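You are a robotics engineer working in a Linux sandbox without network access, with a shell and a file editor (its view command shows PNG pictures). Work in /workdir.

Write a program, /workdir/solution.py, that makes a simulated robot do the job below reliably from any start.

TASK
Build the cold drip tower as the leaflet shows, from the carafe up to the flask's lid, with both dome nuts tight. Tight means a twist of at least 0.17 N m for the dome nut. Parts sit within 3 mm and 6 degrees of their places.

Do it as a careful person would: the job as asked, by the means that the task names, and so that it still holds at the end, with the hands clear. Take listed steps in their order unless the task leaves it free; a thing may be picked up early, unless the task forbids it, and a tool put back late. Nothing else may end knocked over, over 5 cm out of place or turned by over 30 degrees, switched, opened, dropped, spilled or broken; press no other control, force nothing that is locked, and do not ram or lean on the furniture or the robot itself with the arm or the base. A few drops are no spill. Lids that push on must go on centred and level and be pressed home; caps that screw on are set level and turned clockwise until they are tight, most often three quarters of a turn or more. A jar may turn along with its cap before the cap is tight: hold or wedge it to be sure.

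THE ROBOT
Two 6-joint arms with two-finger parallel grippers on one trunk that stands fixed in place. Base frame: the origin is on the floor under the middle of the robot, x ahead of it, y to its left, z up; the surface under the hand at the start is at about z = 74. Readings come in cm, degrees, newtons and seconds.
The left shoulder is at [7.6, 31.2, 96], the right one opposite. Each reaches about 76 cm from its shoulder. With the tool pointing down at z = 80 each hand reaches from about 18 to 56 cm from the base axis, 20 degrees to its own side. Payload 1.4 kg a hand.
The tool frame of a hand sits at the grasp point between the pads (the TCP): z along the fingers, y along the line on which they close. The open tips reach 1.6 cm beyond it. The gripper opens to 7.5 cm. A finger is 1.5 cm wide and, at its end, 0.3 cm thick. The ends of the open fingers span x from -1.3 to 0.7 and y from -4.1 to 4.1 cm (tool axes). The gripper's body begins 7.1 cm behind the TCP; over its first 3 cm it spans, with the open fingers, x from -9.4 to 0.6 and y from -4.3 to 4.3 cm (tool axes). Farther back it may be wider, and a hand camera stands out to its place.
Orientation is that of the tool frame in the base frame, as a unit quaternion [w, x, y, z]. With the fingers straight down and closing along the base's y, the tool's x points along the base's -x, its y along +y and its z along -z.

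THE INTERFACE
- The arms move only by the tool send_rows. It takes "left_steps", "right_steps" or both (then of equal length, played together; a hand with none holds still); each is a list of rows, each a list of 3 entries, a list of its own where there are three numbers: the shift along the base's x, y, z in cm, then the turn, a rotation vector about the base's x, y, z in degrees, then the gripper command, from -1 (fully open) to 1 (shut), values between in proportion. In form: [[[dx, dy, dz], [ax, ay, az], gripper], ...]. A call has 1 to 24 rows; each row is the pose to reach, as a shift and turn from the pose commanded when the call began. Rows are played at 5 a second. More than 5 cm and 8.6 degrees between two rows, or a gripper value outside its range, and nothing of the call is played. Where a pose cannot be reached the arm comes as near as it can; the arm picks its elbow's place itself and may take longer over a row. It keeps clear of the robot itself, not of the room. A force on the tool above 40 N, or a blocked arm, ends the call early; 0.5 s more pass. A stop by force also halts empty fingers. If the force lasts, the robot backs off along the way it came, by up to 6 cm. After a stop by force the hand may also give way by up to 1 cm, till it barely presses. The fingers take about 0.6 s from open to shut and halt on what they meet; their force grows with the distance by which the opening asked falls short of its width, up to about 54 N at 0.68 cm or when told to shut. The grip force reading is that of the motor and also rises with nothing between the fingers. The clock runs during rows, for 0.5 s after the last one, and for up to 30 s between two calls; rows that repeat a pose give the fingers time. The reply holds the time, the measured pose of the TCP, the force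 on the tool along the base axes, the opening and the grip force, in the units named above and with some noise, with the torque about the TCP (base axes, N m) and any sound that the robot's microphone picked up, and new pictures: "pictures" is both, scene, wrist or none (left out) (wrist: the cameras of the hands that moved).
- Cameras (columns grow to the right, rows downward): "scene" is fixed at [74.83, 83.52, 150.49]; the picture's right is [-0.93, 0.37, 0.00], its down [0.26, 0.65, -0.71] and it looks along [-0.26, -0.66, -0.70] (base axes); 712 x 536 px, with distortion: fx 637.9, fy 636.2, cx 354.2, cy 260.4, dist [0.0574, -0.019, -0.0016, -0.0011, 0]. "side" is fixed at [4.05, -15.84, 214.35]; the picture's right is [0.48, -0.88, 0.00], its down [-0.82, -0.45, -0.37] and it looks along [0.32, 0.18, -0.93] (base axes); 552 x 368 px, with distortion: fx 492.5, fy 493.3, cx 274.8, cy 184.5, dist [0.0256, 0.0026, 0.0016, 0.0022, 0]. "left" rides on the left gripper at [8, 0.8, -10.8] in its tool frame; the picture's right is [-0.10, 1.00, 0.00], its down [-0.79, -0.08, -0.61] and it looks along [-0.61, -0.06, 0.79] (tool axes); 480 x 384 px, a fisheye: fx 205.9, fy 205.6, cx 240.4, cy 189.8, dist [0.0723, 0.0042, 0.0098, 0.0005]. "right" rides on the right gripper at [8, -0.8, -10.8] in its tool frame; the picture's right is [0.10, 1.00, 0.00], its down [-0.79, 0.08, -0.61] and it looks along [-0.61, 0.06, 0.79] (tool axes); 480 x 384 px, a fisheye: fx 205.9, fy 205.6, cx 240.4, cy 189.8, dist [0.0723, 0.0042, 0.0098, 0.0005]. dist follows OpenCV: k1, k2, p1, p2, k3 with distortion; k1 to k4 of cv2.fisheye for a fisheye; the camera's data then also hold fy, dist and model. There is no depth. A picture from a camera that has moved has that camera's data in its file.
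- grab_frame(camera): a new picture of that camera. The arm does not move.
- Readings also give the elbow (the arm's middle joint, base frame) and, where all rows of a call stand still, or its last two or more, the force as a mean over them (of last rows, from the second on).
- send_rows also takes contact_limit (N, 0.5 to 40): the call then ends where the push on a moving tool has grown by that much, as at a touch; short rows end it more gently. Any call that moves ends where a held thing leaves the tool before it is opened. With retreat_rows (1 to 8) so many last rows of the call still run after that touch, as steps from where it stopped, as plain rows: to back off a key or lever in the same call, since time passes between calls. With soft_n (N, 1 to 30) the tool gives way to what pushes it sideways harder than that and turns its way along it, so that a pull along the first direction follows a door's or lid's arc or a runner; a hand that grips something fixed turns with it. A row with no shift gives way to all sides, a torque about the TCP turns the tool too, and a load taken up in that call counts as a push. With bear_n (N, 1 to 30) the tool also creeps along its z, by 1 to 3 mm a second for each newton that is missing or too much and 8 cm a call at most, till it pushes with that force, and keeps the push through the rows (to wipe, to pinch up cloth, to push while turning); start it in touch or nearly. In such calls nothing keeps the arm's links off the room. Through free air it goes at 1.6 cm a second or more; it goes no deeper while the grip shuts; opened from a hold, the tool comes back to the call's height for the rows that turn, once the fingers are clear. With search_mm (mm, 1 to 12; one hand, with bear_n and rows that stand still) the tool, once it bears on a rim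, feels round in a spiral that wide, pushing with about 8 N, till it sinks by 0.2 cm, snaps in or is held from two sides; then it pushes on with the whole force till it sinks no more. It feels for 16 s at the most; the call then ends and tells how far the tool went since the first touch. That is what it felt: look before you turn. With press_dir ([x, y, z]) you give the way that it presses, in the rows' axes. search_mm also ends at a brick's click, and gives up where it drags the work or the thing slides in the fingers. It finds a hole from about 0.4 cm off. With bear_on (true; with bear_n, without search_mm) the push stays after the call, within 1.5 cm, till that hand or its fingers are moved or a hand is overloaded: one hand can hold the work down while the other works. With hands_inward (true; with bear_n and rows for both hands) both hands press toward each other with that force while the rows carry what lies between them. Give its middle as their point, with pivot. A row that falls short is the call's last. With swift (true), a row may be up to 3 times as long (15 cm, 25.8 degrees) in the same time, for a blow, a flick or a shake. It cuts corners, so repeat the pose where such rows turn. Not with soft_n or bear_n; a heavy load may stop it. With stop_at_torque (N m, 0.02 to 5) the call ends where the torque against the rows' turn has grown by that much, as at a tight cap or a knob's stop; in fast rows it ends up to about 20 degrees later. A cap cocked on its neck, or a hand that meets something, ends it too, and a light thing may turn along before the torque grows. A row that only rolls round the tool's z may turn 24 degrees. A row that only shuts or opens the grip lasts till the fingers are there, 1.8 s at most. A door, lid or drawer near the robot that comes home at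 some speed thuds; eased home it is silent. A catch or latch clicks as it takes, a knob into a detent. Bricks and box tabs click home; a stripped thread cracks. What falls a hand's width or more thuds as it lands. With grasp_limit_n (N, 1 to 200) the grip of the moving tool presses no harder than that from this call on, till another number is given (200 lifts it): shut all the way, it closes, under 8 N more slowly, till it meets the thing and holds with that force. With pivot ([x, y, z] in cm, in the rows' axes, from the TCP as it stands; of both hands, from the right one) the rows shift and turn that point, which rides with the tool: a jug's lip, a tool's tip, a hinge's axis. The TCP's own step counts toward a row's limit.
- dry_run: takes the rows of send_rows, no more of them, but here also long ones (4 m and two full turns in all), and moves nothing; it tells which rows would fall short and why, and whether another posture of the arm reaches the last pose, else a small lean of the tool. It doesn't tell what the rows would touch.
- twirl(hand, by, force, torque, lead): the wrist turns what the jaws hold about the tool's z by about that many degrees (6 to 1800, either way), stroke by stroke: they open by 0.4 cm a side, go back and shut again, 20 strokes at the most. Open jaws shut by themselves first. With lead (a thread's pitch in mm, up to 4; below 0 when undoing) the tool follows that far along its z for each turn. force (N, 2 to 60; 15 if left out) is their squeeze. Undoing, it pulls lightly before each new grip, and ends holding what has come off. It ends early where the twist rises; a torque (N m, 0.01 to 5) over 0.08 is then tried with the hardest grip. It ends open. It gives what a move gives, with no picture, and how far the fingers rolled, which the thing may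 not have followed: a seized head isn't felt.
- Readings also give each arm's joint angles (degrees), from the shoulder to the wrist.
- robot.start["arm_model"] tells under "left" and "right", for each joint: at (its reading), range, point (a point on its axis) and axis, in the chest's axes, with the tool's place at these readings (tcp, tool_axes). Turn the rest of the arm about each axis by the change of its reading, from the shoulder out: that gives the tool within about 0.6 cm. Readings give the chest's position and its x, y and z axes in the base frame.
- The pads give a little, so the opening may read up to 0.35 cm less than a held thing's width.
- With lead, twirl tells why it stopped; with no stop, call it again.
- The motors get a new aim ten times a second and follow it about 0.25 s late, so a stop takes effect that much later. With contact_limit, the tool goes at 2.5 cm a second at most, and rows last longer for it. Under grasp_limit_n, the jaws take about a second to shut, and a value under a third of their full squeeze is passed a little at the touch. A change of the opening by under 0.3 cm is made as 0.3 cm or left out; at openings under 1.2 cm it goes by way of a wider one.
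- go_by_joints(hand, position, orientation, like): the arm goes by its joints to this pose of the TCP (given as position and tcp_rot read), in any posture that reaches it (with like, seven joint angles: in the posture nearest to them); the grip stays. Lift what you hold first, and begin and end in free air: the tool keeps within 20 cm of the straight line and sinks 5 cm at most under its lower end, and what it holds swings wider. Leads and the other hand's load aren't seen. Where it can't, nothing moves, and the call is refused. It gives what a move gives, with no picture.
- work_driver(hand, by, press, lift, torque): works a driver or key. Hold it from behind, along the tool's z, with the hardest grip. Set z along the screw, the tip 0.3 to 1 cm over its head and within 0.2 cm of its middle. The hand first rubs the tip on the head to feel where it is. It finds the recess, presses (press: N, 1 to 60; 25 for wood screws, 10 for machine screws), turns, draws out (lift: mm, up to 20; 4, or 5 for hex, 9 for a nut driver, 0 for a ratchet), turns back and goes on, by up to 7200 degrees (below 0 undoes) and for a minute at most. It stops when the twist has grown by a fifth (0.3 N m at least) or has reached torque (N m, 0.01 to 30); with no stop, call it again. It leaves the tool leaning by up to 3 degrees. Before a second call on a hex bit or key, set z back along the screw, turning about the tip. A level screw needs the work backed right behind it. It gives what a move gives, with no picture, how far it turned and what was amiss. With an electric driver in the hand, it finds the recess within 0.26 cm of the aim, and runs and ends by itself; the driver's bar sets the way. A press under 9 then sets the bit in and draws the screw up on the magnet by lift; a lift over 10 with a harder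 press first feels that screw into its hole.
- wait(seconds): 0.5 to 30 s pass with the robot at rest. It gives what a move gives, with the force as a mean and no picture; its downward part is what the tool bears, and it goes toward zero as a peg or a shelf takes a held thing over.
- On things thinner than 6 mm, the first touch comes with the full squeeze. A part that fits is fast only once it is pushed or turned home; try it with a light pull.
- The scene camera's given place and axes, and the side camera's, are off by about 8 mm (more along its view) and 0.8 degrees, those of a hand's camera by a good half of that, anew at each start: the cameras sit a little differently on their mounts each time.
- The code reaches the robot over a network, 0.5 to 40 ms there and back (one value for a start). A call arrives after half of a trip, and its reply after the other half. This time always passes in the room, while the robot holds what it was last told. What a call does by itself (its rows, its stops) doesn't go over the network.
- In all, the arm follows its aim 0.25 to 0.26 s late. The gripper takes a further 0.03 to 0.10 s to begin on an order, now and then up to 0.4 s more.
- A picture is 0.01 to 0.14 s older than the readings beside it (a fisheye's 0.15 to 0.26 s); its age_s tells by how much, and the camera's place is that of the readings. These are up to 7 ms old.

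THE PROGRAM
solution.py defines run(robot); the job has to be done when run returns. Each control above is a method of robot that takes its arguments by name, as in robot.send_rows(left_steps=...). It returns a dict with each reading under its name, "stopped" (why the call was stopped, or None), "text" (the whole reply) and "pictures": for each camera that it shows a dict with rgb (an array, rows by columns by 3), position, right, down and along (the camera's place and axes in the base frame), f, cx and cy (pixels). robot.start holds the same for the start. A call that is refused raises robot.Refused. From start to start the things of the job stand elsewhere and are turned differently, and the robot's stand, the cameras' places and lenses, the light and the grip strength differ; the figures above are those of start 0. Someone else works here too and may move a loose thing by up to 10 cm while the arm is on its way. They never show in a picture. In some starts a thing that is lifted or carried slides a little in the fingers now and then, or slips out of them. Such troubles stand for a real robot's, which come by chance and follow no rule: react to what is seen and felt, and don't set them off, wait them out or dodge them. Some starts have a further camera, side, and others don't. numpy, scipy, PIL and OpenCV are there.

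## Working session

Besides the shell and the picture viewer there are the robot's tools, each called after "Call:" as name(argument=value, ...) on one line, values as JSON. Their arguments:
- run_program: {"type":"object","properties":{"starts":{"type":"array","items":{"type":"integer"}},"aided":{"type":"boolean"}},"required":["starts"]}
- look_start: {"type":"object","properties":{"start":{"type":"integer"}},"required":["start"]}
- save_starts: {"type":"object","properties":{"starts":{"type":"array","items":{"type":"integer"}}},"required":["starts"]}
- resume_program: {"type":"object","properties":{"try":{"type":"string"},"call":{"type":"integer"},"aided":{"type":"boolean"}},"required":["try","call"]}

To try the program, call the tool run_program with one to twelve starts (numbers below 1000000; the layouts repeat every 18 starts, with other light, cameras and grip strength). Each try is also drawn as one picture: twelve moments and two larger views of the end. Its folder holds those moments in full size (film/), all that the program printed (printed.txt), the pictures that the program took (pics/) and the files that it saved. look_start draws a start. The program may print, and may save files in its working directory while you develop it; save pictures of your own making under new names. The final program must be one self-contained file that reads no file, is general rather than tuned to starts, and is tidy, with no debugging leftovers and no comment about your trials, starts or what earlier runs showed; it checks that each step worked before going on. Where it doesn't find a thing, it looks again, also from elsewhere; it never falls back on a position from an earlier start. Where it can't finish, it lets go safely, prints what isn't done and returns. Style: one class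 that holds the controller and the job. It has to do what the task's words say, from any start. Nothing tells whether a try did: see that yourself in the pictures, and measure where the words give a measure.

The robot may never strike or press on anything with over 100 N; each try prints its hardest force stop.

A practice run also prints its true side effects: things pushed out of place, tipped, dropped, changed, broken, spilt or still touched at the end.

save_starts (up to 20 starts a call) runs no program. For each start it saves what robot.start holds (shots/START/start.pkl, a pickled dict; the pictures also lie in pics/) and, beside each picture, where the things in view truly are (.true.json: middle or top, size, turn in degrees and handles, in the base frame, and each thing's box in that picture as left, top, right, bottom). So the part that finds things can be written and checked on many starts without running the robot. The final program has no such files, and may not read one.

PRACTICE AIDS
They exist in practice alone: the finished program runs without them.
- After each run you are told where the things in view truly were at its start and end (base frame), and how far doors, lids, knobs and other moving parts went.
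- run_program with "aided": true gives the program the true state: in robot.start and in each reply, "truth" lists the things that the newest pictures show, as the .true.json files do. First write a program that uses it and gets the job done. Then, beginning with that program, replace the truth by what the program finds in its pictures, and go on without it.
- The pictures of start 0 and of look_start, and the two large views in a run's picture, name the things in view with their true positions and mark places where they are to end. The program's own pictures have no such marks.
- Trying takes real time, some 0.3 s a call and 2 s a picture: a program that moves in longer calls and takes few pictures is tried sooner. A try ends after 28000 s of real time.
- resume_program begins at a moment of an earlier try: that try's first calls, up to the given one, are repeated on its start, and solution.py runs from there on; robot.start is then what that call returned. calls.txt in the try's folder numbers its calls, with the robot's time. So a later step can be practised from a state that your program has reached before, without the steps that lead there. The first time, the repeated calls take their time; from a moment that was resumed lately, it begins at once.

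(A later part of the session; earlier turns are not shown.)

```bash
cd /workdir; sed -n 840,1250p dev/job.py
```

```text
        self.glide(side, [self.above(thing, step, step.entry + height) for height in (2.2, 1.5)], 2.2)
        self.inspect(side, thing, step.support)
        for height in (0.7, 0.5, 0.4, 0.35):
            self.check_grip(side, thing, step)
            self.approach(side, self.above(thing, step, step.entry + height))
            self.inspect(side, thing, step.support)
            miss = twist_between(thing.T, self.above(thing, step, step.entry + height) @ thing.grip)
            if norm(miss[:2]) < 0.1 and norm(miss[3:]) < 1.5 and height - miss[2] < 0.9:
                break

    def sink(self, side, thing, step, lead):
        """Lets a thing down into its seat, and once within it toward the tower's axis. False if it sticks on the way."""
        height, stalls = self.height(thing, step), 0
        while stalls < 3:
            if stalls:
                self.wiggle(side, self.above(thing, step, height), lead, 1.5 + 1.5 * stalls, 0.1 + 0.15 * stalls)
            else:
                entered = height < step.entry - 0.3
                goal = max(height - 4 if entered else step.entry - 0.7, step.short - 0.7, -0.3)
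                play = (tower_at(self.tower[0].T, len(self.tower) + 1)[-1].T - place_of(step))[:3, 3] * [1, 1, 0]
                self.approach(side, shifted(self.above(thing, step, goal), entered * np.clip(play, -0.15, 0.15)), lead, 0.5)
            self.loosen(thing, spread_of(0.08, 0.1, 1.5))
            self.inspect(side, thing, step.support)
            before, height = height, self.height(thing, step)
            if height < step.short + 0.15 or stalls and height < step.short + np.clip(0.4 * (step.entry - step.short), 0.25, 0.6):
                return True
            stalls = 0 if before - height > 0.3 else stalls + 1
        return False

    def press(self, side, T, force, lead):
        """Bears down at a true pose with this force, or with what the joints' range allows, and eases off again."""
        ramp = [twisted(leaning_on(side, self.aim(side, T), -newtons * UP), lead * [1, 1, 0, 1, 1, 1])
                for newtons in np.linspace(0, force, 2 + int(force / 2))]
        ramp = list(itertools.takewhile(lambda A: posture(side, A) and posture(side, A).margin > 1, ramp))
        self.play({side: steps_through([self.command[side]] + ramp + ramp[-1:] * 3 + ramp[::-2], 2.0, 4)})

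    def press_home(self, side, seal, step):
        """Presses the seal home with the fingertips: first across its middle, then on the side that stays high."""
        force = 13.0
        for _ in range(8):
            before, slope = self.height(seal, step), (step.support.T[:3, 2] - seal.T[:3, 2]) * [1, 1, 0]
            lean = np.degrees(norm(slope))
            if before < 0.2 and lean < 3.5:
                return
            offset, gap = (1.7 * unit(slope), 0.0) if lean > 4 or lean > 2 and before < 0.6 else (np.zeros(3), 3.0)
            point = apply(seal.T, seal.shape.height * UP + offset @ seal.T[:3, :3])
            comfort, T = pressing_pose(side, point, gap, force, self.obstacles(None, seal))
            if comfort < 0:
                break
            self.watch(side, [T, raised(T, 3), leaning_on(side, T, -force * UP)], point, seal.shape.radius)
            self.travel(side, raised(T, 1.5), gap)
            self.inspect(side, seal, step.support)
            self.settle(side, raised(T, 0.5), 0.12, 0.3)
            lead = self.lag(side)
            self.press(side, raised(T, -before / 2), force, lead)
            self.approach(side, raised(T, 2.0), lead)
            seal.T = twisted(seal.T, self.misfit(seal, place_of(step)) / 2)
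            self.loosen(seal, spread_of(0.1, 0.1 + before / 2, 5))
            self.inspect(side, seal, step.support)
            force = min(force + (2 if before - self.height(seal, step) > 0.5 else 5), HARDEST_PRESS)
        raise RuntimeError('the seal does not go home')

    def swing_round(self, side, nut, step, tilt, azimuth, push, **options):
        """Swings the hand round a nut to this azimuth, bearing down with this force, once the fingers have opened or shut."""
        for _ in range(2):
            begin = azimuth_of(self.tool(side)), 180 - lean_of(self.tool(side))
            goals = swing_poses(side, raised(place_of(step), self.height(nut, step)), begin, (azimuth, tilt))
            rows = [reachable(side, twisted(self.aim(side, raised(T, SAG)), give(side, T, -push * UP)), self.spare) for T in goals]
            cut = self.play({side: [self.command[side]] + rows + rows[-1:]}, swift=True, **options)
            if push and self.gap(side) < nut.how.width - 0.7:
                raise RuntimeError('the fingers have slid off the nut')
            if not cut or 'force' in cut or 'blocked' in cut:
                break
        if cut:
            raise RuntimeError(cut)

    def centre_on(self, side, nut, step, stroke):
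        """Sets the open fingers round a nut for a stroke; after a large correction it looks once more."""
        for _ in range(3):
            if self.look(side, step.support, nut).seen[1] is False:
                nut.doubted = True
                raise RuntimeError('the nut has come off its rod')
            goal = turning_pose(raised(place_of(step), self.height(nut, step)), stroke.first, stroke.tilt)
            miss = norm(goal[:3, 3] - self.tool(side)[:3, 3])
            self.settle(side, goal, 0.2, 0.2)
            if miss < 0.6:
                return

    def screw(self, side, nut, step):
        """Turns a nut down stroke by stroke, until it takes more than the twist that is asked for. Ends with the fingers off it."""
        scene, place = self.obstacles(None, nut), place_of(step)
        stroke = widest_stroke(side, place, scene)
        self.make_way(side, [turning_pose(place, a, stroke.tilt) for a in np.linspace(stroke.first, stroke.last, 7)])
        begin, tilt = azimuth_of(self.tool(side)), 180 - lean_of(self.tool(side))
        end, twists, idle = min([begin] + free_swing(side, place, tilt, np.arange(begin, stroke.last, -5), scene)), [], []
        self.hand_over(nut, None)
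        try:
            for _ in range(5400 // max(stroke.span, 60)):
                begin, low = azimuth_of(self.tool(side)), self.height(nut, step) < 0.25
                self.fingers[side] = 1.0
                for azimuth in np.linspace(begin, end, 2 + int(low * abs(begin - end) / 38))[1:]:
                    self.swing_round(side, nut, step, tilt, azimuth, 1.5, grasp_limit_n=200 if low else nut.how.squeeze)
                    (twists if low else idle).append(self.reply[side + '_torque'][2])
                    if np.median(([0] * 3 + twists)[-3:]) - np.median(idle or [0.05]) > NUT_TORQUE + 0.05:
                        return
                self.fingers[side], tilt, end = 1 - 2 * nut.how.opened / OPEN, stroke.tilt, stroke.last
                self.swing_round(side, nut, step, tilt, stroke.first, 0)
                self.loosen(nut, spread_of(0.03, 0.06, 0.5))
                self.centre_on(side, nut, step, stroke)
            raise RuntimeError('the nut does not get tight')
        finally:
            self.fingers[side] = 1 - 2 * nut.how.released / OPEN
            self.swing_round(side, nut, step, tilt, np.clip(azimuth_of(self.tool(side)), *np.percentile([stroke.first, end], [30, 70])), 0)

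    def open_fingers(self, side, gap):
        for _ in range(3):
            if abs(self.gap(side) - gap) > 0.4:
                self.set_fingers(side, gap)

    def let_go(self, side, thing):
        self.hand_over(thing, None)
        self.open_fingers(side, thing.how.released)
        self.glide(side, leaving(thing, thing.how, self.tool(side)), 2.0)

    def check_seat(self, side, thing, step):
        """Looks at a thing that has been let go, to see that it is over its place."""
        thing.T = twisted(thing.T, self.misfit(thing, raised(place_of(step), step.short * (thing.name == 'seal'))) / 2)
        window = spread_for(thing, 0.12, 0.15 + abs(self.height(thing, step)) / 2, 1.5, 1)
        self.loosen(thing, window)
        seen = [self.sight(self.look(camera, step.support, without=thing), thing, window) for camera in (side, OTHER[side])]
        miss = self.misfit(thing, place_of(step))
        thing.doubted = True not in seen and not within(thing, step.support)
        if thing.doubted or norm(miss[:2]) > 0.4 or norm(miss[3:]) > (12 if thing.name == 'seal' else 5):
            raise RuntimeError(f'the {thing.name} does not sit in its place')

    def in_seat(self, step):
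        """The part that stands in the seat of this step, if one does."""
        for thing in self.things:
            miss = self.misfit(thing, place_of(step))
            unfinished = step.short + 0.4 if thing.name in ('nut', 'seal') else step.leeway
            if thing.name == step.name and not thing.holder and norm(miss[:2]) < 0.4 and -unfinished <= miss[2] < 0.6:
                return thing if norm(miss[3:]) < (15 if thing.name == 'seal' else 5) else None
        return None

    def add_part(self, step):
        """Does one step of the leaflet, or what is left of it."""
        thing = self.in_seat(step)
        if thing is None:
            thing = self.fetch(step)
            side = thing.holder
            self.seat(side, thing, step)
        else:
            side = min(sides_for(step, self.obstacles(None, thing)), key=lambda side: norm(self.tool(side)[:3, 3] - thing.T[:3, 3]))
        if thing.name == 'nut':
            if not thing.holder:
                self.reach_nut(side, thing, step)
            self.screw(side, thing, step)
        if thing.holder or thing.name == 'nut':
            self.let_go(side, thing)
            self.check_seat(side, thing, step)
        if thing.name == 'seal':
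            self.press_home(side, thing, step)
        if self.height(thing, step) > step.leeway:
            thing.doubted = True
            raise RuntimeError(f'the {thing.name} is not down in its place')
        self.tower.append(thing)

    def reach_nut(self, side, nut, step):
        """Brings the open fingers round a nut that sits on its rod."""
        stroke = widest_stroke(side, place_of(step), self.obstacles(None, nut))
        T = turning_pose(nut.T, stroke.first, stroke.tilt)
        nut.how = HANDLING['nut']
        self.make_way(side, [T, raised(T, 4)])
        self.travel(side, raised(T, 3.5), nut.how.opened)
        self.centre_on(side, nut, step, stroke)

    # ------------------------------------------------------------ setting things right

    def find_again(self, thing):
        """Looks for a thing that may have moved or turned over: where it was, then round there, then all over the table."""
        spot = middle_of(thing)
        window = spread_for(thing, 0.8, 0.8, 10, 5) if spot[2] > TABLE + 6 or thing.name == 'shelf' else spread_for(thing, 0.6, 0.3, 6)
        self.loosen(thing, window)
        view = self.survey_from(nearer_side(spot), spot, 0, CLOSE_UP, thing)
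        seen = view and self.sight(view, thing, window) and thing.share > SURE_SHARE
        self.forget(thing)
        if seen and thing.name in TUMBLES and spot[2] < TABLE + 6:
            options = self.candidates(view, thing.name, middle_of(thing), 2.5, True)
            seen = not options or options[0].quality < FIND_QUALITY or options[0].thing.T[:3, 2] @ thing.T[:3, 2] > 0.85
        if seen:
            self.things.append(thing)
            thing.doubted = False
        else:
            self.refuted.append(thing)
            self.search(spot, view)

    def fit_tower(self, view, T, window):
        """Lays the outline of the tower's frame on a picture, beginning with the base at T."""
        others = [thing for thing in self.blockers(None) if not among(thing, self.tower)]

        def outline_at(T):
            built = tower_at(T, len(self.tower))
            return joined([carried(inverse(T) @ thing.T, seen_outline(view, thing, others + [other for other in built if other is not thing], 4.5))
                           for thing in built if thing.name in ('base', 'shelf', 'spacer')])

        return fit(view, T, window + self.camera_doubt(view, T[:3, 3]), outline_at)

    def find_tower(self):
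        """Finds the base anew, with all that is built on it."""
        base = self.tower[0]
        for swerve, side in itertools.product((0, 30, -30), SIDES):
            view = self.survey_from(side, base.T[:3, 3], swerve, varied(OVERVIEW, height=32))
            if view is None:
                continue
            known, self.things = self.things, [thing for thing in self.things if not among(thing, self.tower)]
            starts, self.things = [option.thing.T for option in self.candidates(view, 'base', base.T[:3, 3], 15, False)[:3]], known
            starts = [twisted(base.T, self.misfit(base, T)) for T in starts]
            starts += [shifted(base.T, [x, y, 0]) for x, y in itertools.product((0, -3, 3), repeat=2)] * (len(self.tower) > 1)
            fits = [self.fit_tower(view, T, spread_of(1.2, 0.1, 0.3, 9)) for T in starts]
            best = max(filter(None, fits), key=lambda fit: fit.share * fit.tint, default=None)
            best = best and self.fit_tower(view, best.T, spread_of(0.3, 0.1, 0.3, 2))
            if best and best.share > SURE_SHARE:
                site = pose(yaw(heading(best.T[:3, 0])), [*best.T[:2, 3], TABLE])
                for thing, part in zip(self.tower, tower_at(site, len(self.tower))):
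                    thing.T, thing.doubted = part.T, False
                    self.loosen(thing, spread_for(thing, 0.1, 0.1, 1, 1) * (thing is not base))
                self.loosen_tower(0.5, 1.5)
                self.sight(view, base)
                return
        raise RuntimeError('cannot find the base')

    def lose(self, side, thing):
        """Frees a thing that has slid or fallen out of the fingers, and expects it right below them."""
        self.hand_over(thing, None)
        self.set_fingers(side, thing.how.opened)
        step = next_step(self.tower)
        floor = place_of(step)[2, 3] if norm(self.misfit(thing, place_of(step))[:2]) < 1.5 else self.floor_under(thing.name, thing.T[:3, 3])
        thing.T[2, 3], thing.doubted = min(floor, thing.T[2, 3]), True

    def recover(self):
        """Lets go of what is not properly held, and finds again what has left its known place."""
        for side in SIDES:
            thing = self.held(side)
            if thing and not self.holding(side):
                self.lose(side, thing)
            elif thing and thing.doubted:
                self.loosen(thing, SLIP)
                thing.doubted = not self.look(side, thing).seen[0]
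        if self.tower[0].doubted:
            self.find_tower()
        self.search(self.tower[0].T[:3, 3])
        for _ in range(10):
            doubted = [thing for thing in self.things if thing.doubted and not thing.holder and not among(thing, self.tower)]
            if doubted:
                self.find_again(doubted[0])

    def persist(self, task, *arguments):
        """Does a task; after each trouble it takes stock and goes at it again."""
        for attempt in range(7):
            try:
                self.recover()
                return task(*arguments)
            except (RuntimeError, self.robot.Refused) as trouble:
                print('Setback:', trouble)
                last = trouble
        raise RuntimeError(last)

    # ------------------------------------------------------------ bringing the base within reach

    def move_base(self):
        """Slides the base by its rods to where the hands can reach all of the tower. False if it is best left where it stands."""
        base = self.tower[0]
        choice = choose_site(base, [thing for thing in self.things if thing is not base], self.trays, self.scene)
        if choice is None:
            return False
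        site, holds = choice
        self.make_way('left', [backed(rod_pose('left', base.T, holds['left']), distance) for distance in (0, 5)])
        for side in SIDES:
            self.travel(side, backed(rod_pose(side, base.T, holds[side]), 4), ROD_OPENING)
        for distance, side in itertools.product((1.0, 0.0), SIDES):
            if self.look(side, base).seen[0] is False:
                base.doubted = True
                raise RuntimeError('the base is not where it was')
            self.settle(side, backed(rod_pose(side, base.T, holds[side]), distance), 0.2, 0.5)
        try:
            self.set_both_fingers(0, grasp_limit_n=200)
            if not all(0.3 < self.gap(side) < 1.9 for side in SIDES):
                raise RuntimeError('the fingers missed the rods')
            self.slide(base, site, holds)
        finally:
            base.doubted = True
            self.set_both_fingers(ROD_OPENING)
            self.drive({side: eased_steps([T, raised(backed(T, 4), 1)], 2.0) for side, T in self.command.items()})
        return True

    def set_both_fingers(self, gap, **options):
        self.fingers = dict.fromkeys(SIDES, 1 - 2 * gap / OPEN)
        self.drive({side: [self.command[side]] * 3 for side in SIDES}, **options)

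    def slide(self, base, site, holds):
        """Takes much of the base's weight with both hands, slides it to the site, and lets it down without strain."""
        leads = {side: self.lag(side) for side in SIDES}

        def move(stages):
            cut = self.play({side: [twisted(lifting(side, self.aim(side, rod_pose(side, T, holds[side])), share * self.lift), leads[side])
                                    for T, share in stages + stages[-1:]] for side in SIDES})
            rods = [np.array([T[:3, 3] * [1, 1, 0] for T in poses])
                    for poses in zip(*((rod_pose(side, base.T, holds[side]), self.tool(side)) for side in SIDES))]
            (middle, span), (new_middle, new_span) = ((pair.mean(0), pair[0] - pair[1]) for pair in rods)
            base.T = shifted(about(middle, swing(span, new_span)) @ base.T, new_middle - middle)
            if cut:
                self.lift *= 0.85
                raise RuntimeError(cut)

        move([(base.T, share) for share in (0.25, 0.5, 0.75, 1)])
        move([(T, 1) for T in steps_between(base.T, site, 0.6, 2.5)])
        move([(T, 1) for T in steps_between(site, twisted(site, np.clip(twist_between(base.T, site), -SLIDE_LEAD, SLIDE_LEAD)), 0.5, 2)])
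        move([(base.T, share) for share in (1, 0.7, 0.4, 0)])

    # ------------------------------------------------------------ the whole job

    def calibrate(self, view):
        self.cast[view.side] = table_chroma(view)
        view.tone[..., 1:] -= self.cast[view.side]
        self.mount[view.side] = fit_mount(view, self.mount[view.side], self.gap(view.side))
        view.eye = self.tool(view.side) @ self.mount[view.side]

    def survey(self):
        """Finds the base and the trays from above the rods, then the parts on each tray."""
        self.drive({side: eased_steps([T, pose(tool_axes(0, 25), [*T[:2, 3], 106])], 4.0) for side, T in self.command.items()})
        for count, (x, y, azimuth, tilt) in enumerate(LOOKOUTS):
            goals = {side: pose(tool_axes(azimuth * sign, tilt), [x, 5 + y * sign, 106]) for side, sign in OUTWARD.items()}
            self.drive({side: eased_steps([self.command[side], T], 4.0) + [T] for side, T in goals.items()})
            for side in SIDES:
                view = self.view(side)
                if count == 0:
                    self.calibrate(view)
                for thing in self.things:
                    self.sight(view, thing)
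                if self.missing(['base']):
                    self.find(view, ['base'], np.array([50, 6]), 26)
                if not any(tray.T[1, 3] * OUTWARD[side] > 0 for tray in self.trays):
                    self.find(view, ['tray'], np.array([48, 5 + 30 * OUTWARD[side]]), 24, TRAY_QUALITY)
            if self.things and len(self.trays) == 2:
                break
        else:
            raise RuntimeError('cannot find the base and the two trays')
        self.tower = self.things[:1]
        self.trays.sort(key=lambda tray: -tray.T[1, 3])
        self.arrange([])
        for swerve, (k, side) in itertools.product((0, 25), enumerate(SIDES)):
            view = self.survey_from(side, self.trays[k].T[:3, 3], swerve * OUTWARD[side])
            if view and not swerve:
                self.find_tray(view, k)
            if view:
                self.take_stock(view, self.trays[k].T[:3, 3] + [3, 0, 0], 22, LAID_OUT[side])
                self.sight(view, self.trays[k])
        self.search(self.trays[1].T[:3, 3] + [12, 0, 0])
        self.holders = [(thing.name, thing.T) for thing in self.things if thing.name in HOLDERS and not fallen(thing)]
        self.arrange(self.things)

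    def find_tray(self, view, k):
        """Finds a tray anew from above. The shelves hide the right one's far rim, so the spacers on its pegs tell its pose best."""
        centre = self.trays[k].T[:3, 3]
        spacers = [option.thing for option in self.candidates(view, 'spacer', centre, 22, False) if option.quality > FIND_QUALITY] if k else []
        self.loosen(self.trays[k], spread_of(1, 0, 0, 2))
        if not self.arrange(spacers):
            self.find(view, ['tray'], centre, 13, TRAY_QUALITY)
            if len(self.trays) > 2:
                self.trays[k] = self.trays.pop()
            self.arrange([])

    def arrange(self, things):
        """Works out where the leaflet, the wall and the ridges are. True if two spacers among these things show the right tray's pose."""
        feet = [thing.T[:3, 3] * [1, 1, 0] for thing in things if thing.name == 'spacer']
        pairs = [(a, b) for a, b in itertools.permutations(feet, 2) if abs(norm(b - a) - PEG_SPAN) < 0.8 and abs(heading(b - a) - 90) < 15]
        for a, b in pairs[:1]:
            self.trays[1].T = pose(yaw(heading(b - a)), (a + b) / 2 + TABLE * UP) @ pose(None, [0, PEG_ROW, 0])
        self.room, self.ridges = room_round(self.trays[1]), ridges_of(self.trays, self.holders)
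        return bool(pairs)

    def free_hand(self, side):
        thing = self.held(side)
        if thing and not self.holding(side):
            self.lose(side, thing)
        elif thing:
            self.draw_out(thing, next_step(self.tower))
            self.put_down(thing)

    def withdraw(self):
        """Stands down whatever is still held, and takes both hands well away from the tower."""
        for task, side in itertools.product((self.free_hand, lambda side: self.rest(side, self.obstacles(side))), SIDES):
            try:
                task(side)
            except (RuntimeError, self.robot.Refused) as trouble:
                print(f'Withdrawing the {side} hand:', trouble)

    def build(self):
        try:
            self.survey()
            for _ in range(3 * (len(self.tower) == 1)):
                if not self.persist(self.move_base):
                    break
            while len(self.tower) <= len(LEAFLET):
                self.persist(self.add_part, next_step(self.tower))
            print('The tower is built.')
        except (RuntimeError, self.robot.Refused) as trouble:
            print(f'Stopped: {trouble}. Not done:', ', '.join(name for name, *_ in LEAFLET[max(len(self.tower) - 1, 0):]))
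        self.withdraw()
```

```bash
cd /workdir; sed -n 1,330p dev/plan.py
```

```text
from geo import *
from arm import *
from shapes import *

# ---------------------------------------------------------------- clearances and routes

# The room that each solid of a hand (tips, shanks, roots, body, camera), the arm and a held thing need for close work.
ROOM_NEEDED = np.array([0.15, 0.15, 0.35, 0.35, 0.6, 0.6, 0.7, 0.7, 0.9, 0.9, 0.9, 1.2, 0.5])
MARGIN_NEEDED = 3.0
ROUTE_GAP, TIGHT_GAP, EDGE_GAP = 2.5, 1.4, 5.0
STAND_FRONT = 17.5
ROBOT = [box((-40, STAND_FRONT), (-45, 45), (0, 87))] + [box((-6, 11), (y - 6, y + 6), (0, 104)) for y in (-30, 30)]


def tray_frame(tray):
    """A tray's pose with x pointing away from the robot."""
    return pose(yaw(wrap(heading(tray.T[:3, 1]), 90)), tray.T[:3, 3])


def room_round(tray):
    """The robot's stand and shoulders, and the leaflet and the wall that border on the right-hand tray."""
    leaflet = [(x - 0.085 * y, y, z) for x, z in ((22, 0), (32, 40), (50, 0), (50, 40)) for y in (-35, 23)]
    wall = itertools.product((-80, 80), (-60, -25), (-74, 120))
    return ROBOT + [hull(apply(tray_frame(tray), leaflet)), hull(apply(tray_frame(tray), list(wall)))]


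def ridges_of(trays, holders):
    """Balls along the trays' rims, along the ribs of the right-hand one on which the shelves lie, and round the pegs and cups."""
    points = [np.zeros((0, 3))]
    for tray in trays:
        corners = np.array([[1, 1, 1], [-1, 1, 1], [-1, -1, 1], [1, -1, 1]]) * (tray.shape.outer.corners.max(0) - 0.3)
        points += [apply(tray.T, np.linspace(corners[k - 1], corners[k], 40)) for k in range(4)]
    for tray, x, y in itertools.product(trays[1:], RIB_PAIRS, (-RIB_SPAN, RIB_SPAN)):
        points.append(apply(tray_frame(tray), np.linspace([x - 2.7, y, RIB_TOP - 0.3], [x + 2.7, y, RIB_TOP - 0.3], 9)))
    balls = [solid_balls(HOLDERS[name]) + [*home[:3, 3], 0] for name, home in holders]
    return np.vstack(balls + [np.pad(np.vstack(points), ((0, 0), (0, 1)), constant_values=0.3)])


def balls_of(things, swell=0.0):
    return np.vstack([np.zeros((0, 4))] + [np.c_[apply(t.T, t.shape.balls[:, :3]), t.shape.balls[:, 3] + swell] for t in things])


def arm_balls(side, T, gap):
    """Balls that stand for an arm and its hand as the other arm's obstacle."""
    hand = hand_shape(side, round(gap))
    points = np.vstack([hand.corners, hand.balls[::5, :3]])
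    balls = [np.c_[apply(T, points), np.full(len(points), 2.5)]]
    joints = posture(side, T)
    if joints is not None:
        centres, radii = link_balls(joints)
        balls.append(np.c_[centres, radii + 2.5])
    return np.vstack(balls)


def depth_in(planes, points):
    """About how far each point lies outside a convex solid, or outside each of a stack of them."""
    return (planes[..., :3] @ points.T + planes[..., 3:]).max(-2)


def clearances(side, T, gap, scene, load=None):
    """How far each solid of the hand, the arm and the load are from all obstacles, and the joints from their limits."""
    balls, room = scene.balls, scene.room
    joints = posture(side, T) and posture(side, twisted(T, -error_rates(side, T) @ scene.errors[side]))
    gaps = np.full(len(ROOM_NEEDED), 9.0)
    if joints is None or joints.margin < 0:
        return -gaps, -90.0
    hand = hand_shape(side, round(gap, 1))
    local = apply(inverse(T), balls[:, :3])
    near = (np.abs(local - hand.middle) < np.array([13, 10, 13]) + balls[:, 3:]).all(1)
    if near.any():
        gaps[:-2] = (depth_in(hand.planes, local[near]) - balls[near, 3]).min(1)
    corners = apply(T, hand.corners)
    centres, radii = link_balls(joints)
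    free = np.min([corners[:, 2] - TABLE - TRAY_FLOOR] + [depth_in(solid.planes, corners) for solid in room], 0)
    np.minimum.at(gaps, hand.owners, free)
    gaps[-2] = min([(depth_in(solid.planes, centres[2:]) - radii[2:]).min() for solid in room] + [9.0])
    if len(balls):
        gaps[-2] = min(gaps[-2], ((cdist(centres, balls[:, :3]) - balls[:, 3]).min(1) - radii).min())
    if load is not None:
        outer, corners = load.shape.outer, apply(T @ load.grip, load.shape.outer.corners)
        gaps[-1] = min([corners[:, 2].min() - TABLE - TRAY_FLOOR] + [depth_in(solid.planes, corners).min() for solid in room])
        if len(balls):
            gaps[-1] = min(gaps[-1], (depth_in(outer.planes, apply(inverse(load.grip), local)) - balls[:, 3]).min())
    return gaps, joints.margin


def ease(side, stations, scene):
    """How comfortable the worst of these (pose, finger gap) pairs is: 1 will just do, 3 is plenty."""
    worst = 3.0
    for T, gap in stations:
        gaps, margin = clearances(side, T, gap, scene)
        worst = min(worst, (gaps / ROOM_NEEDED).min(), margin / MARGIN_NEEDED)
        if worst < 0:
            break
    return worst


def hands_apart(*hands):
    """The same for two hands, each a (side, pose, finger gap), that come close to each other."""
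    worst = 3.0
    for (side, T, gap), (other, B, width) in (hands, hands[::-1]):
        points = apply(inverse(T) @ B, hand_shape(other, round(width, 1)).balls[:, :3])
        gaps = depth_in(hand_shape(side, round(gap, 1)).planes, points).min(1)
        worst = min(worst, (gaps / ROOM_NEEDED[:-2]).min() / 2)
    return worst


def pose_distance(A, B):
    return norm(A[:3, 3] - B[:3, 3]) + 8 * norm(A[:3, :3] - B[:3, :3])


def way_out(T, room_at, needed):
    """The nearest pose in the open that a straight move up or back reaches from T, or T itself."""
    gap, margin = room_at(T)
    back, ways = -toward(azimuth_of(T)), []
    for direction in (UP, unit(2 * UP + back), unit(UP + back), unit(UP + 3 * back), back):
        for distance in np.arange(0, 20, 0.75):
            here, free = room_at(shifted(T, distance * direction))
            if here < min(gap - 0.15, 1.0) or free < min(margin - 0.5, MARGIN_NEEDED):
                break
            if here >= needed + 0.2:
                ways.append(distance * direction)
                break
    return shifted(T, min(ways, key=norm, default=0))


def find_route(start, goal, room_at, needed, random, inset_at):
    """Poses that lead from the start to the goal in straight legs; room_at gives a pose's clearance and joint margin.

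    inset_at tells how far a load is within the table's edges; the route takes it no farther out than it has to."""
    ends = [(T, *room_at(T)) for T in (start, goal)]
    least = min(EDGE_GAP, inset_at(start), inset_at(goal))

    def fits(T):
        gap, margin = room_at(T)
        return (gap >= min([needed] + [g - 0.15 + 0.25 * max(norm(T[:3, 3] - E[:3, 3]) - 1, 0) for E, g, _ in ends])
                and margin >= min([MARGIN_NEEDED] + [m - 0.5 for _, _, m in ends if m > 0]))

    def free(A, B):
        steps = steps_between(A, B, 1.5, 5)[:-1]
        return all(fits(T) for T in steps[2::5] + steps)

    if free(start, goal):
        return [goal]
    trees, routes = ([[start]], [[goal]]), []
    whole = twist_between(start, goal)
    for attempt in range(1200):
        T = twisted(start, whole * np.clip(random.uniform(-0.4, 1.4), 0, 1))
        spread = random.uniform(0.2, 1 + attempt / 200)
        step = random.standard_normal(5) * [7, 7, 6, 18, 12] * spread
        T = pose(yaw(step[3]) @ T[:3, :3] @ turn([0, step[4], 0]), T[:3, 3] + step[:3] + spread * np.array([-2, 0, 4]))
        if inset_at(T) < least - (attempt / 200) ** 2 or not fits(T):
            continue
        joined = []
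        for tree in trees:
            nearest = sorted(tree, key=lambda branch: pose_distance(branch[-1], T))[:2]
            joined.append(next((branch + [T] for branch in tree[:1] + nearest if free(branch[-1], T)), None))
            tree += [joined[-1]] if joined[-1] else []
        if all(joined):
            path, route = joined[0] + joined[1][-2::-1], []
            while len(path) > 1:
                path = path[next(k for k in range(len(path) - 1, 0, -1) if k == 1 or free(path[0], path[k])):]
                route.append(path[0])
            routes.append(route)
            if len(routes) > 3 or attempt > 300:
                break
    return min(routes, key=lambda route: sum(map(pose_distance, [start] + route, route)), default=None)


def easing(count):
    """How much of a move is done after each of so many rows, if it starts and ends gently."""
    t = np.arange(1, count + 1) / count
    return t * t * (3 - 2 * t)


def eased_steps(poses, strides):
    """Rows along a path that slow down at its ends and corners."""
    rows = []
    for A, B, stride in zip(poses, poses[1:], np.broadcast_to(strides, len(poses) - 1)):
        twist = twist_between(A, B)
        count = max(1, int(np.ceil(1.5 * max(norm(twist[:3]) / stride, norm(twist[3:]) / 8))))
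        rows += [twisted(A, twist * share) for share in easing(count)]
    return rows


# ---------------------------------------------------------------- how each part is handled


def handling(width, heights, tilts, squeeze, entry, rise=1.0, slack=1.4, short=0.0, press=0.0, along=0.1):
    """The fingertips reach down to one of these heights on a part, where it is so wide, and lean by one of the tilts.

    The part first touches its seat when it is entry above it. The fingers bring it to within short, press it, open by
    slack and rise. With a slack below zero they hold it from within."""
    return Record(width=width, heights=heights, tilts=tilts, squeeze=squeeze, entry=entry, rise=rise, short=short, press=press,
                  along=along, depth=None, inside=slack < 0, released=min(OPEN, width + slack), opened=min(OPEN, width + (2.2 if slack > 0 else slack)))


HANDLING = dict(
    carafe=handling(5.84, (3.2,), (45, 40, 52, 33), 20, 0.55),
    collar=handling(5.0, (0.7,), (36, 42, 30, 24), 20, 0.9),
    shelf=handling(2.7, (-0.65, -0.45), (27, 30, 23, 33, 36, 39), 200, 1.0, rise=3.0, slack=-1.9),
    beaker=handling(5.6, (3.6,), (45, 40, 52, 33), 20, 1.2),
    filter=handling(1.38, (3.2,), (26, 32, 20), 20, 5.5, rise=3.5, slack=0.6),
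    dish=handling(5.8, (0.7,), (36, 42, 30, 24), 20, 0.65, short=0.25),
    spacer=handling(1.58, (6.0, 4.5), (45, 52, 38, 60), 15, 1.0),
    nut=handling(2.4, (0.35,), (36, 42, 30), 20, 1.0, short=0.65),
    valve=handling(4.96, (2.5,), (40, 46, 33), 25, 2.17),
    seal=handling(4.42, (1.35,), (38, 44, 32), 5, 1.46, short=1.1),
    flask=handling(5.78, (5.0, 3.6), (48, 55, 42), 35, 1.9, press=15),
    lid=handling(1.56, (1.8,), (44, 49, 38), 35, 0.65, press=5))
SHELF_END = handling(5.78, (0.1, 0.4), (30, 38, 20, 46, 52, 58, 10), 200, 1.0, rise=3.0, along=-7.3)
ANY_TILT = (36, 27, 45, 18, 9, 0, -6, -12, 54, 63, 72)

# How wide a fallen part is where it can be taken, and at which of its heights that is.
GIRTHS = dict(carafe=(5.84, 2.8, 1.6, 4.2), beaker=(5.6, 3.0, 4.5), flask=(5.78, 4.5, 6.5), spacer=(1.58, 2.5, 4.0), collar=(5.0, 1.5),
              dish=(5.8, 1.15), filter=(4.74, 0.3), seal=(3.52, 0.7), lid=(5.88, 1.0), valve=(4.96, 3.05), nut=(2.4, 0.6))

# Fingers that spread in a shelf's hole hold it firmly only while they are so deep in it that their gap stays under this.
DEEP_GAP = 2.78

# The leaflet: each part, what it sits on, on which rod, and how high.
LEAFLET = (('carafe', 'base', 0, BASE_TOP - 0.55), ('collar', 'carafe', 0, 7.69), ('shelf', 'base', 0, SLEEVE_TOP),
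           ('beaker', 'shelf', 0, 0.0), ('filter', 'beaker', 0, 1.68), ('dish', 'beaker', 0, 6.54),
           ('spacer', 'base', 1, SLEEVE_TOP + 1.2), ('spacer', 'base', -1, SLEEVE_TOP + 1.2), ('shelf', 'base', 0, SLEEVE_TOP + 11.7),
           ('nut', 'base', 1, SLEEVE_TOP + 12.9), ('nut', 'base', -1, SLEEVE_TOP + 12.9), ('valve', 'shelf', 0, -0.97),
           ('seal', 'valve', 0, 2.6), ('flask', 'seal', 0, 0.3), ('lid', 'flask', 0, 8.85))
HARDEST_PRESS, BASE_LIFT, LONGEST_LEAD, ROD_OPENING = 28.0, 5.3, 4.8, 5.5
FINGERTIP = np.array([0.65, 0, 1.62])
SPINS = [pose(yaw(angle)) for angle in np.arange(0, 360, 7.5)]


def next_step(tower):
    """The leaflet's step that follows on this much of the tower."""
    name, on, rod, height = LEAFLET[len(tower) - 1]
    entry = ROD_TOP - height if on == 'base' and name != 'carafe' else HANDLING[name].entry
    return Record(name=name, support=[thing for thing in tower if thing.name == on][-1],
                  offset=np.array([rod * ROD_SPAN, 0, height]), entry=entry, short=HANDLING[name].short, leeway=0.6 if entry > 10 else 0.3,
                  leans=((entry - 2.4, entry + 1.6), (0, 10 * (name == 'shelf'))), footing=np.zeros(2))


def step_aside(name, T, lean=0):
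    """The step that stands a part here for the time being; it may be let go leaning on its edge."""
    footing = np.minimum(SHAPES[name].outer.corners[:, :2].max(0), RIB_SPAN)
    return Record(name=name, support=Record(T=T), offset=np.zeros(3), entry=1.5, short=0.3, leans=((0,), (lean,)), footing=footing)


def place_of(step):
    return pose(yaw(heading(step.support.T[:3, 0])), apply(step.support.T, step.offset))


def tower_at(site, count):
    """So many parts of the tower as the leaflet has them, from a base at this site up."""
    tower = [body('base', site)]
    while len(tower) < count:
        step = next_step(tower)
        tower.append(body(step.name, place_of(step)))
    return tower


def hovering(step, T, height):
    """The tool's pose that has a part so high over its place, from the pose T that has it there.

    Round the tops of the rods a shelf leans about its long axis, which leaves its holes in line and adds to the reach."""
    place, lean, axis = place_of(step), np.interp(height, *step.leans), toward(azimuth_of(T) + 90)
    if not step.footing.any():
        axis = place[:3, 0] * np.sign(place[:3, 0] @ axis)
    edge = norm(axis @ place[:3, 1::-1] * step.footing) * np.sin(np.radians(abs(lean)))
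    return raised(about(place[:3, 3], -lean * axis) @ T, height + edge)


def makeshifts(thing):
    """The ways to hold a part that serve for moving it to a handier place. On a fallen one the fingertips reach a depth past its axis."""
    how = HANDLING[thing.name]
    if fallen(thing):
        width, *heights = GIRTHS[thing.name]
        tilts = [tilt + sign * lean_of(thing.T) for tilt in (25, 40, 10, -5, 52) for sign in (1, -1)]
        return [varied(handling(width, heights, tilts, how.squeeze, how.entry, rise=3.0), press=how.press, depth=depth) for depth in (1.2, 0.7, 0.3)]
    if thing.name == 'shelf':
        return [SHELF_END, varied(how, heights=(-0.5, 0.1), tilts=(27, 18, 34, 41))]
    return [varied(how, tilts=ANY_TILT)]


def trust(how, height, tilt):
    """How far a grip can be relied on, on the scale of comfort: a shelf tips on fingers that are steep or shallow in it."""
    if how.inside:
        return np.interp(tilt, (30, 33, 39, 45), (3, 0.8, 0.4, 0.25)) * (1 if height < -0.3 else 0.2)
    return 2 * how.depth if how.depth else 3.0


def fingertips_at(point, azimuth, tilt):
    axes = tool_axes(azimuth, tilt)
    return pose(axes, point - axes @ FINGERTIP)


def grasp_frame(how, height, tilt):
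    """The tool's pose in a part's frame, coming from the part's -x."""
    if how.depth:
        axes = tool_axes(0, tilt)
        return pose(axes, height * UP - axes @ (FINGERTIP - [0.5 + 0.45 * how.depth, 0, how.depth]))
    along = how.along + np.interp(tilt, (-12, 0, 18, 30, 55, 90), (-0.85, -0.6, -0.25, 0, 0, 0.7))
    return fingertips_at([0.032 * tilt - 0.85 if how.inside else along, 0, height], 0, tilt)


def standoff(thing, grasp):
    """The pose above a grasp from which the fingertips just clear the thing."""
    axis = thing.T[:3, 2] if thing.name == 'shelf' or thing.holder else UP
    top = (apply(thing.T, thing.shape.outer.corners) @ axis).max()
    return shifted(grasp, (top + 2.8 - grasp[:3, 3] @ axis) * axis)


def backed(T, distance):
    return shifted(T, -distance * toward(azimuth_of(T)))


def leaving(thing, how, T):
    """The poses by which a hand withdraws from a part that it has let go."""
    up = raised(T, how.rise)
    return [up] if how is SHELF_END or how.depth else [up, backed(up, min(thing.shape.radius, 3) + 2.5)]


def pick_stations(thing, how, grasp):
    above = standoff(thing, grasp)
    return [(grasp, how.width)] * how.inside + [(T, how.opened) for T in (grasp, (grasp + above) / 2, above, raised(grasp, 4.5))]


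def seat_stations(thing, how, T, step):
    way_down = [hovering(step, T, height) for height in np.linspace(step.entry + 2, step.short, 2 + int(step.entry / 2))]
    way_off = way_down[-1:] + leaving(thing, how, way_down[-1])
    return [(A, how.released) for A in way_off[:1]] + [(A, how.width) for A in way_down] + [(A, how.released) for A in way_off[1:]]
```

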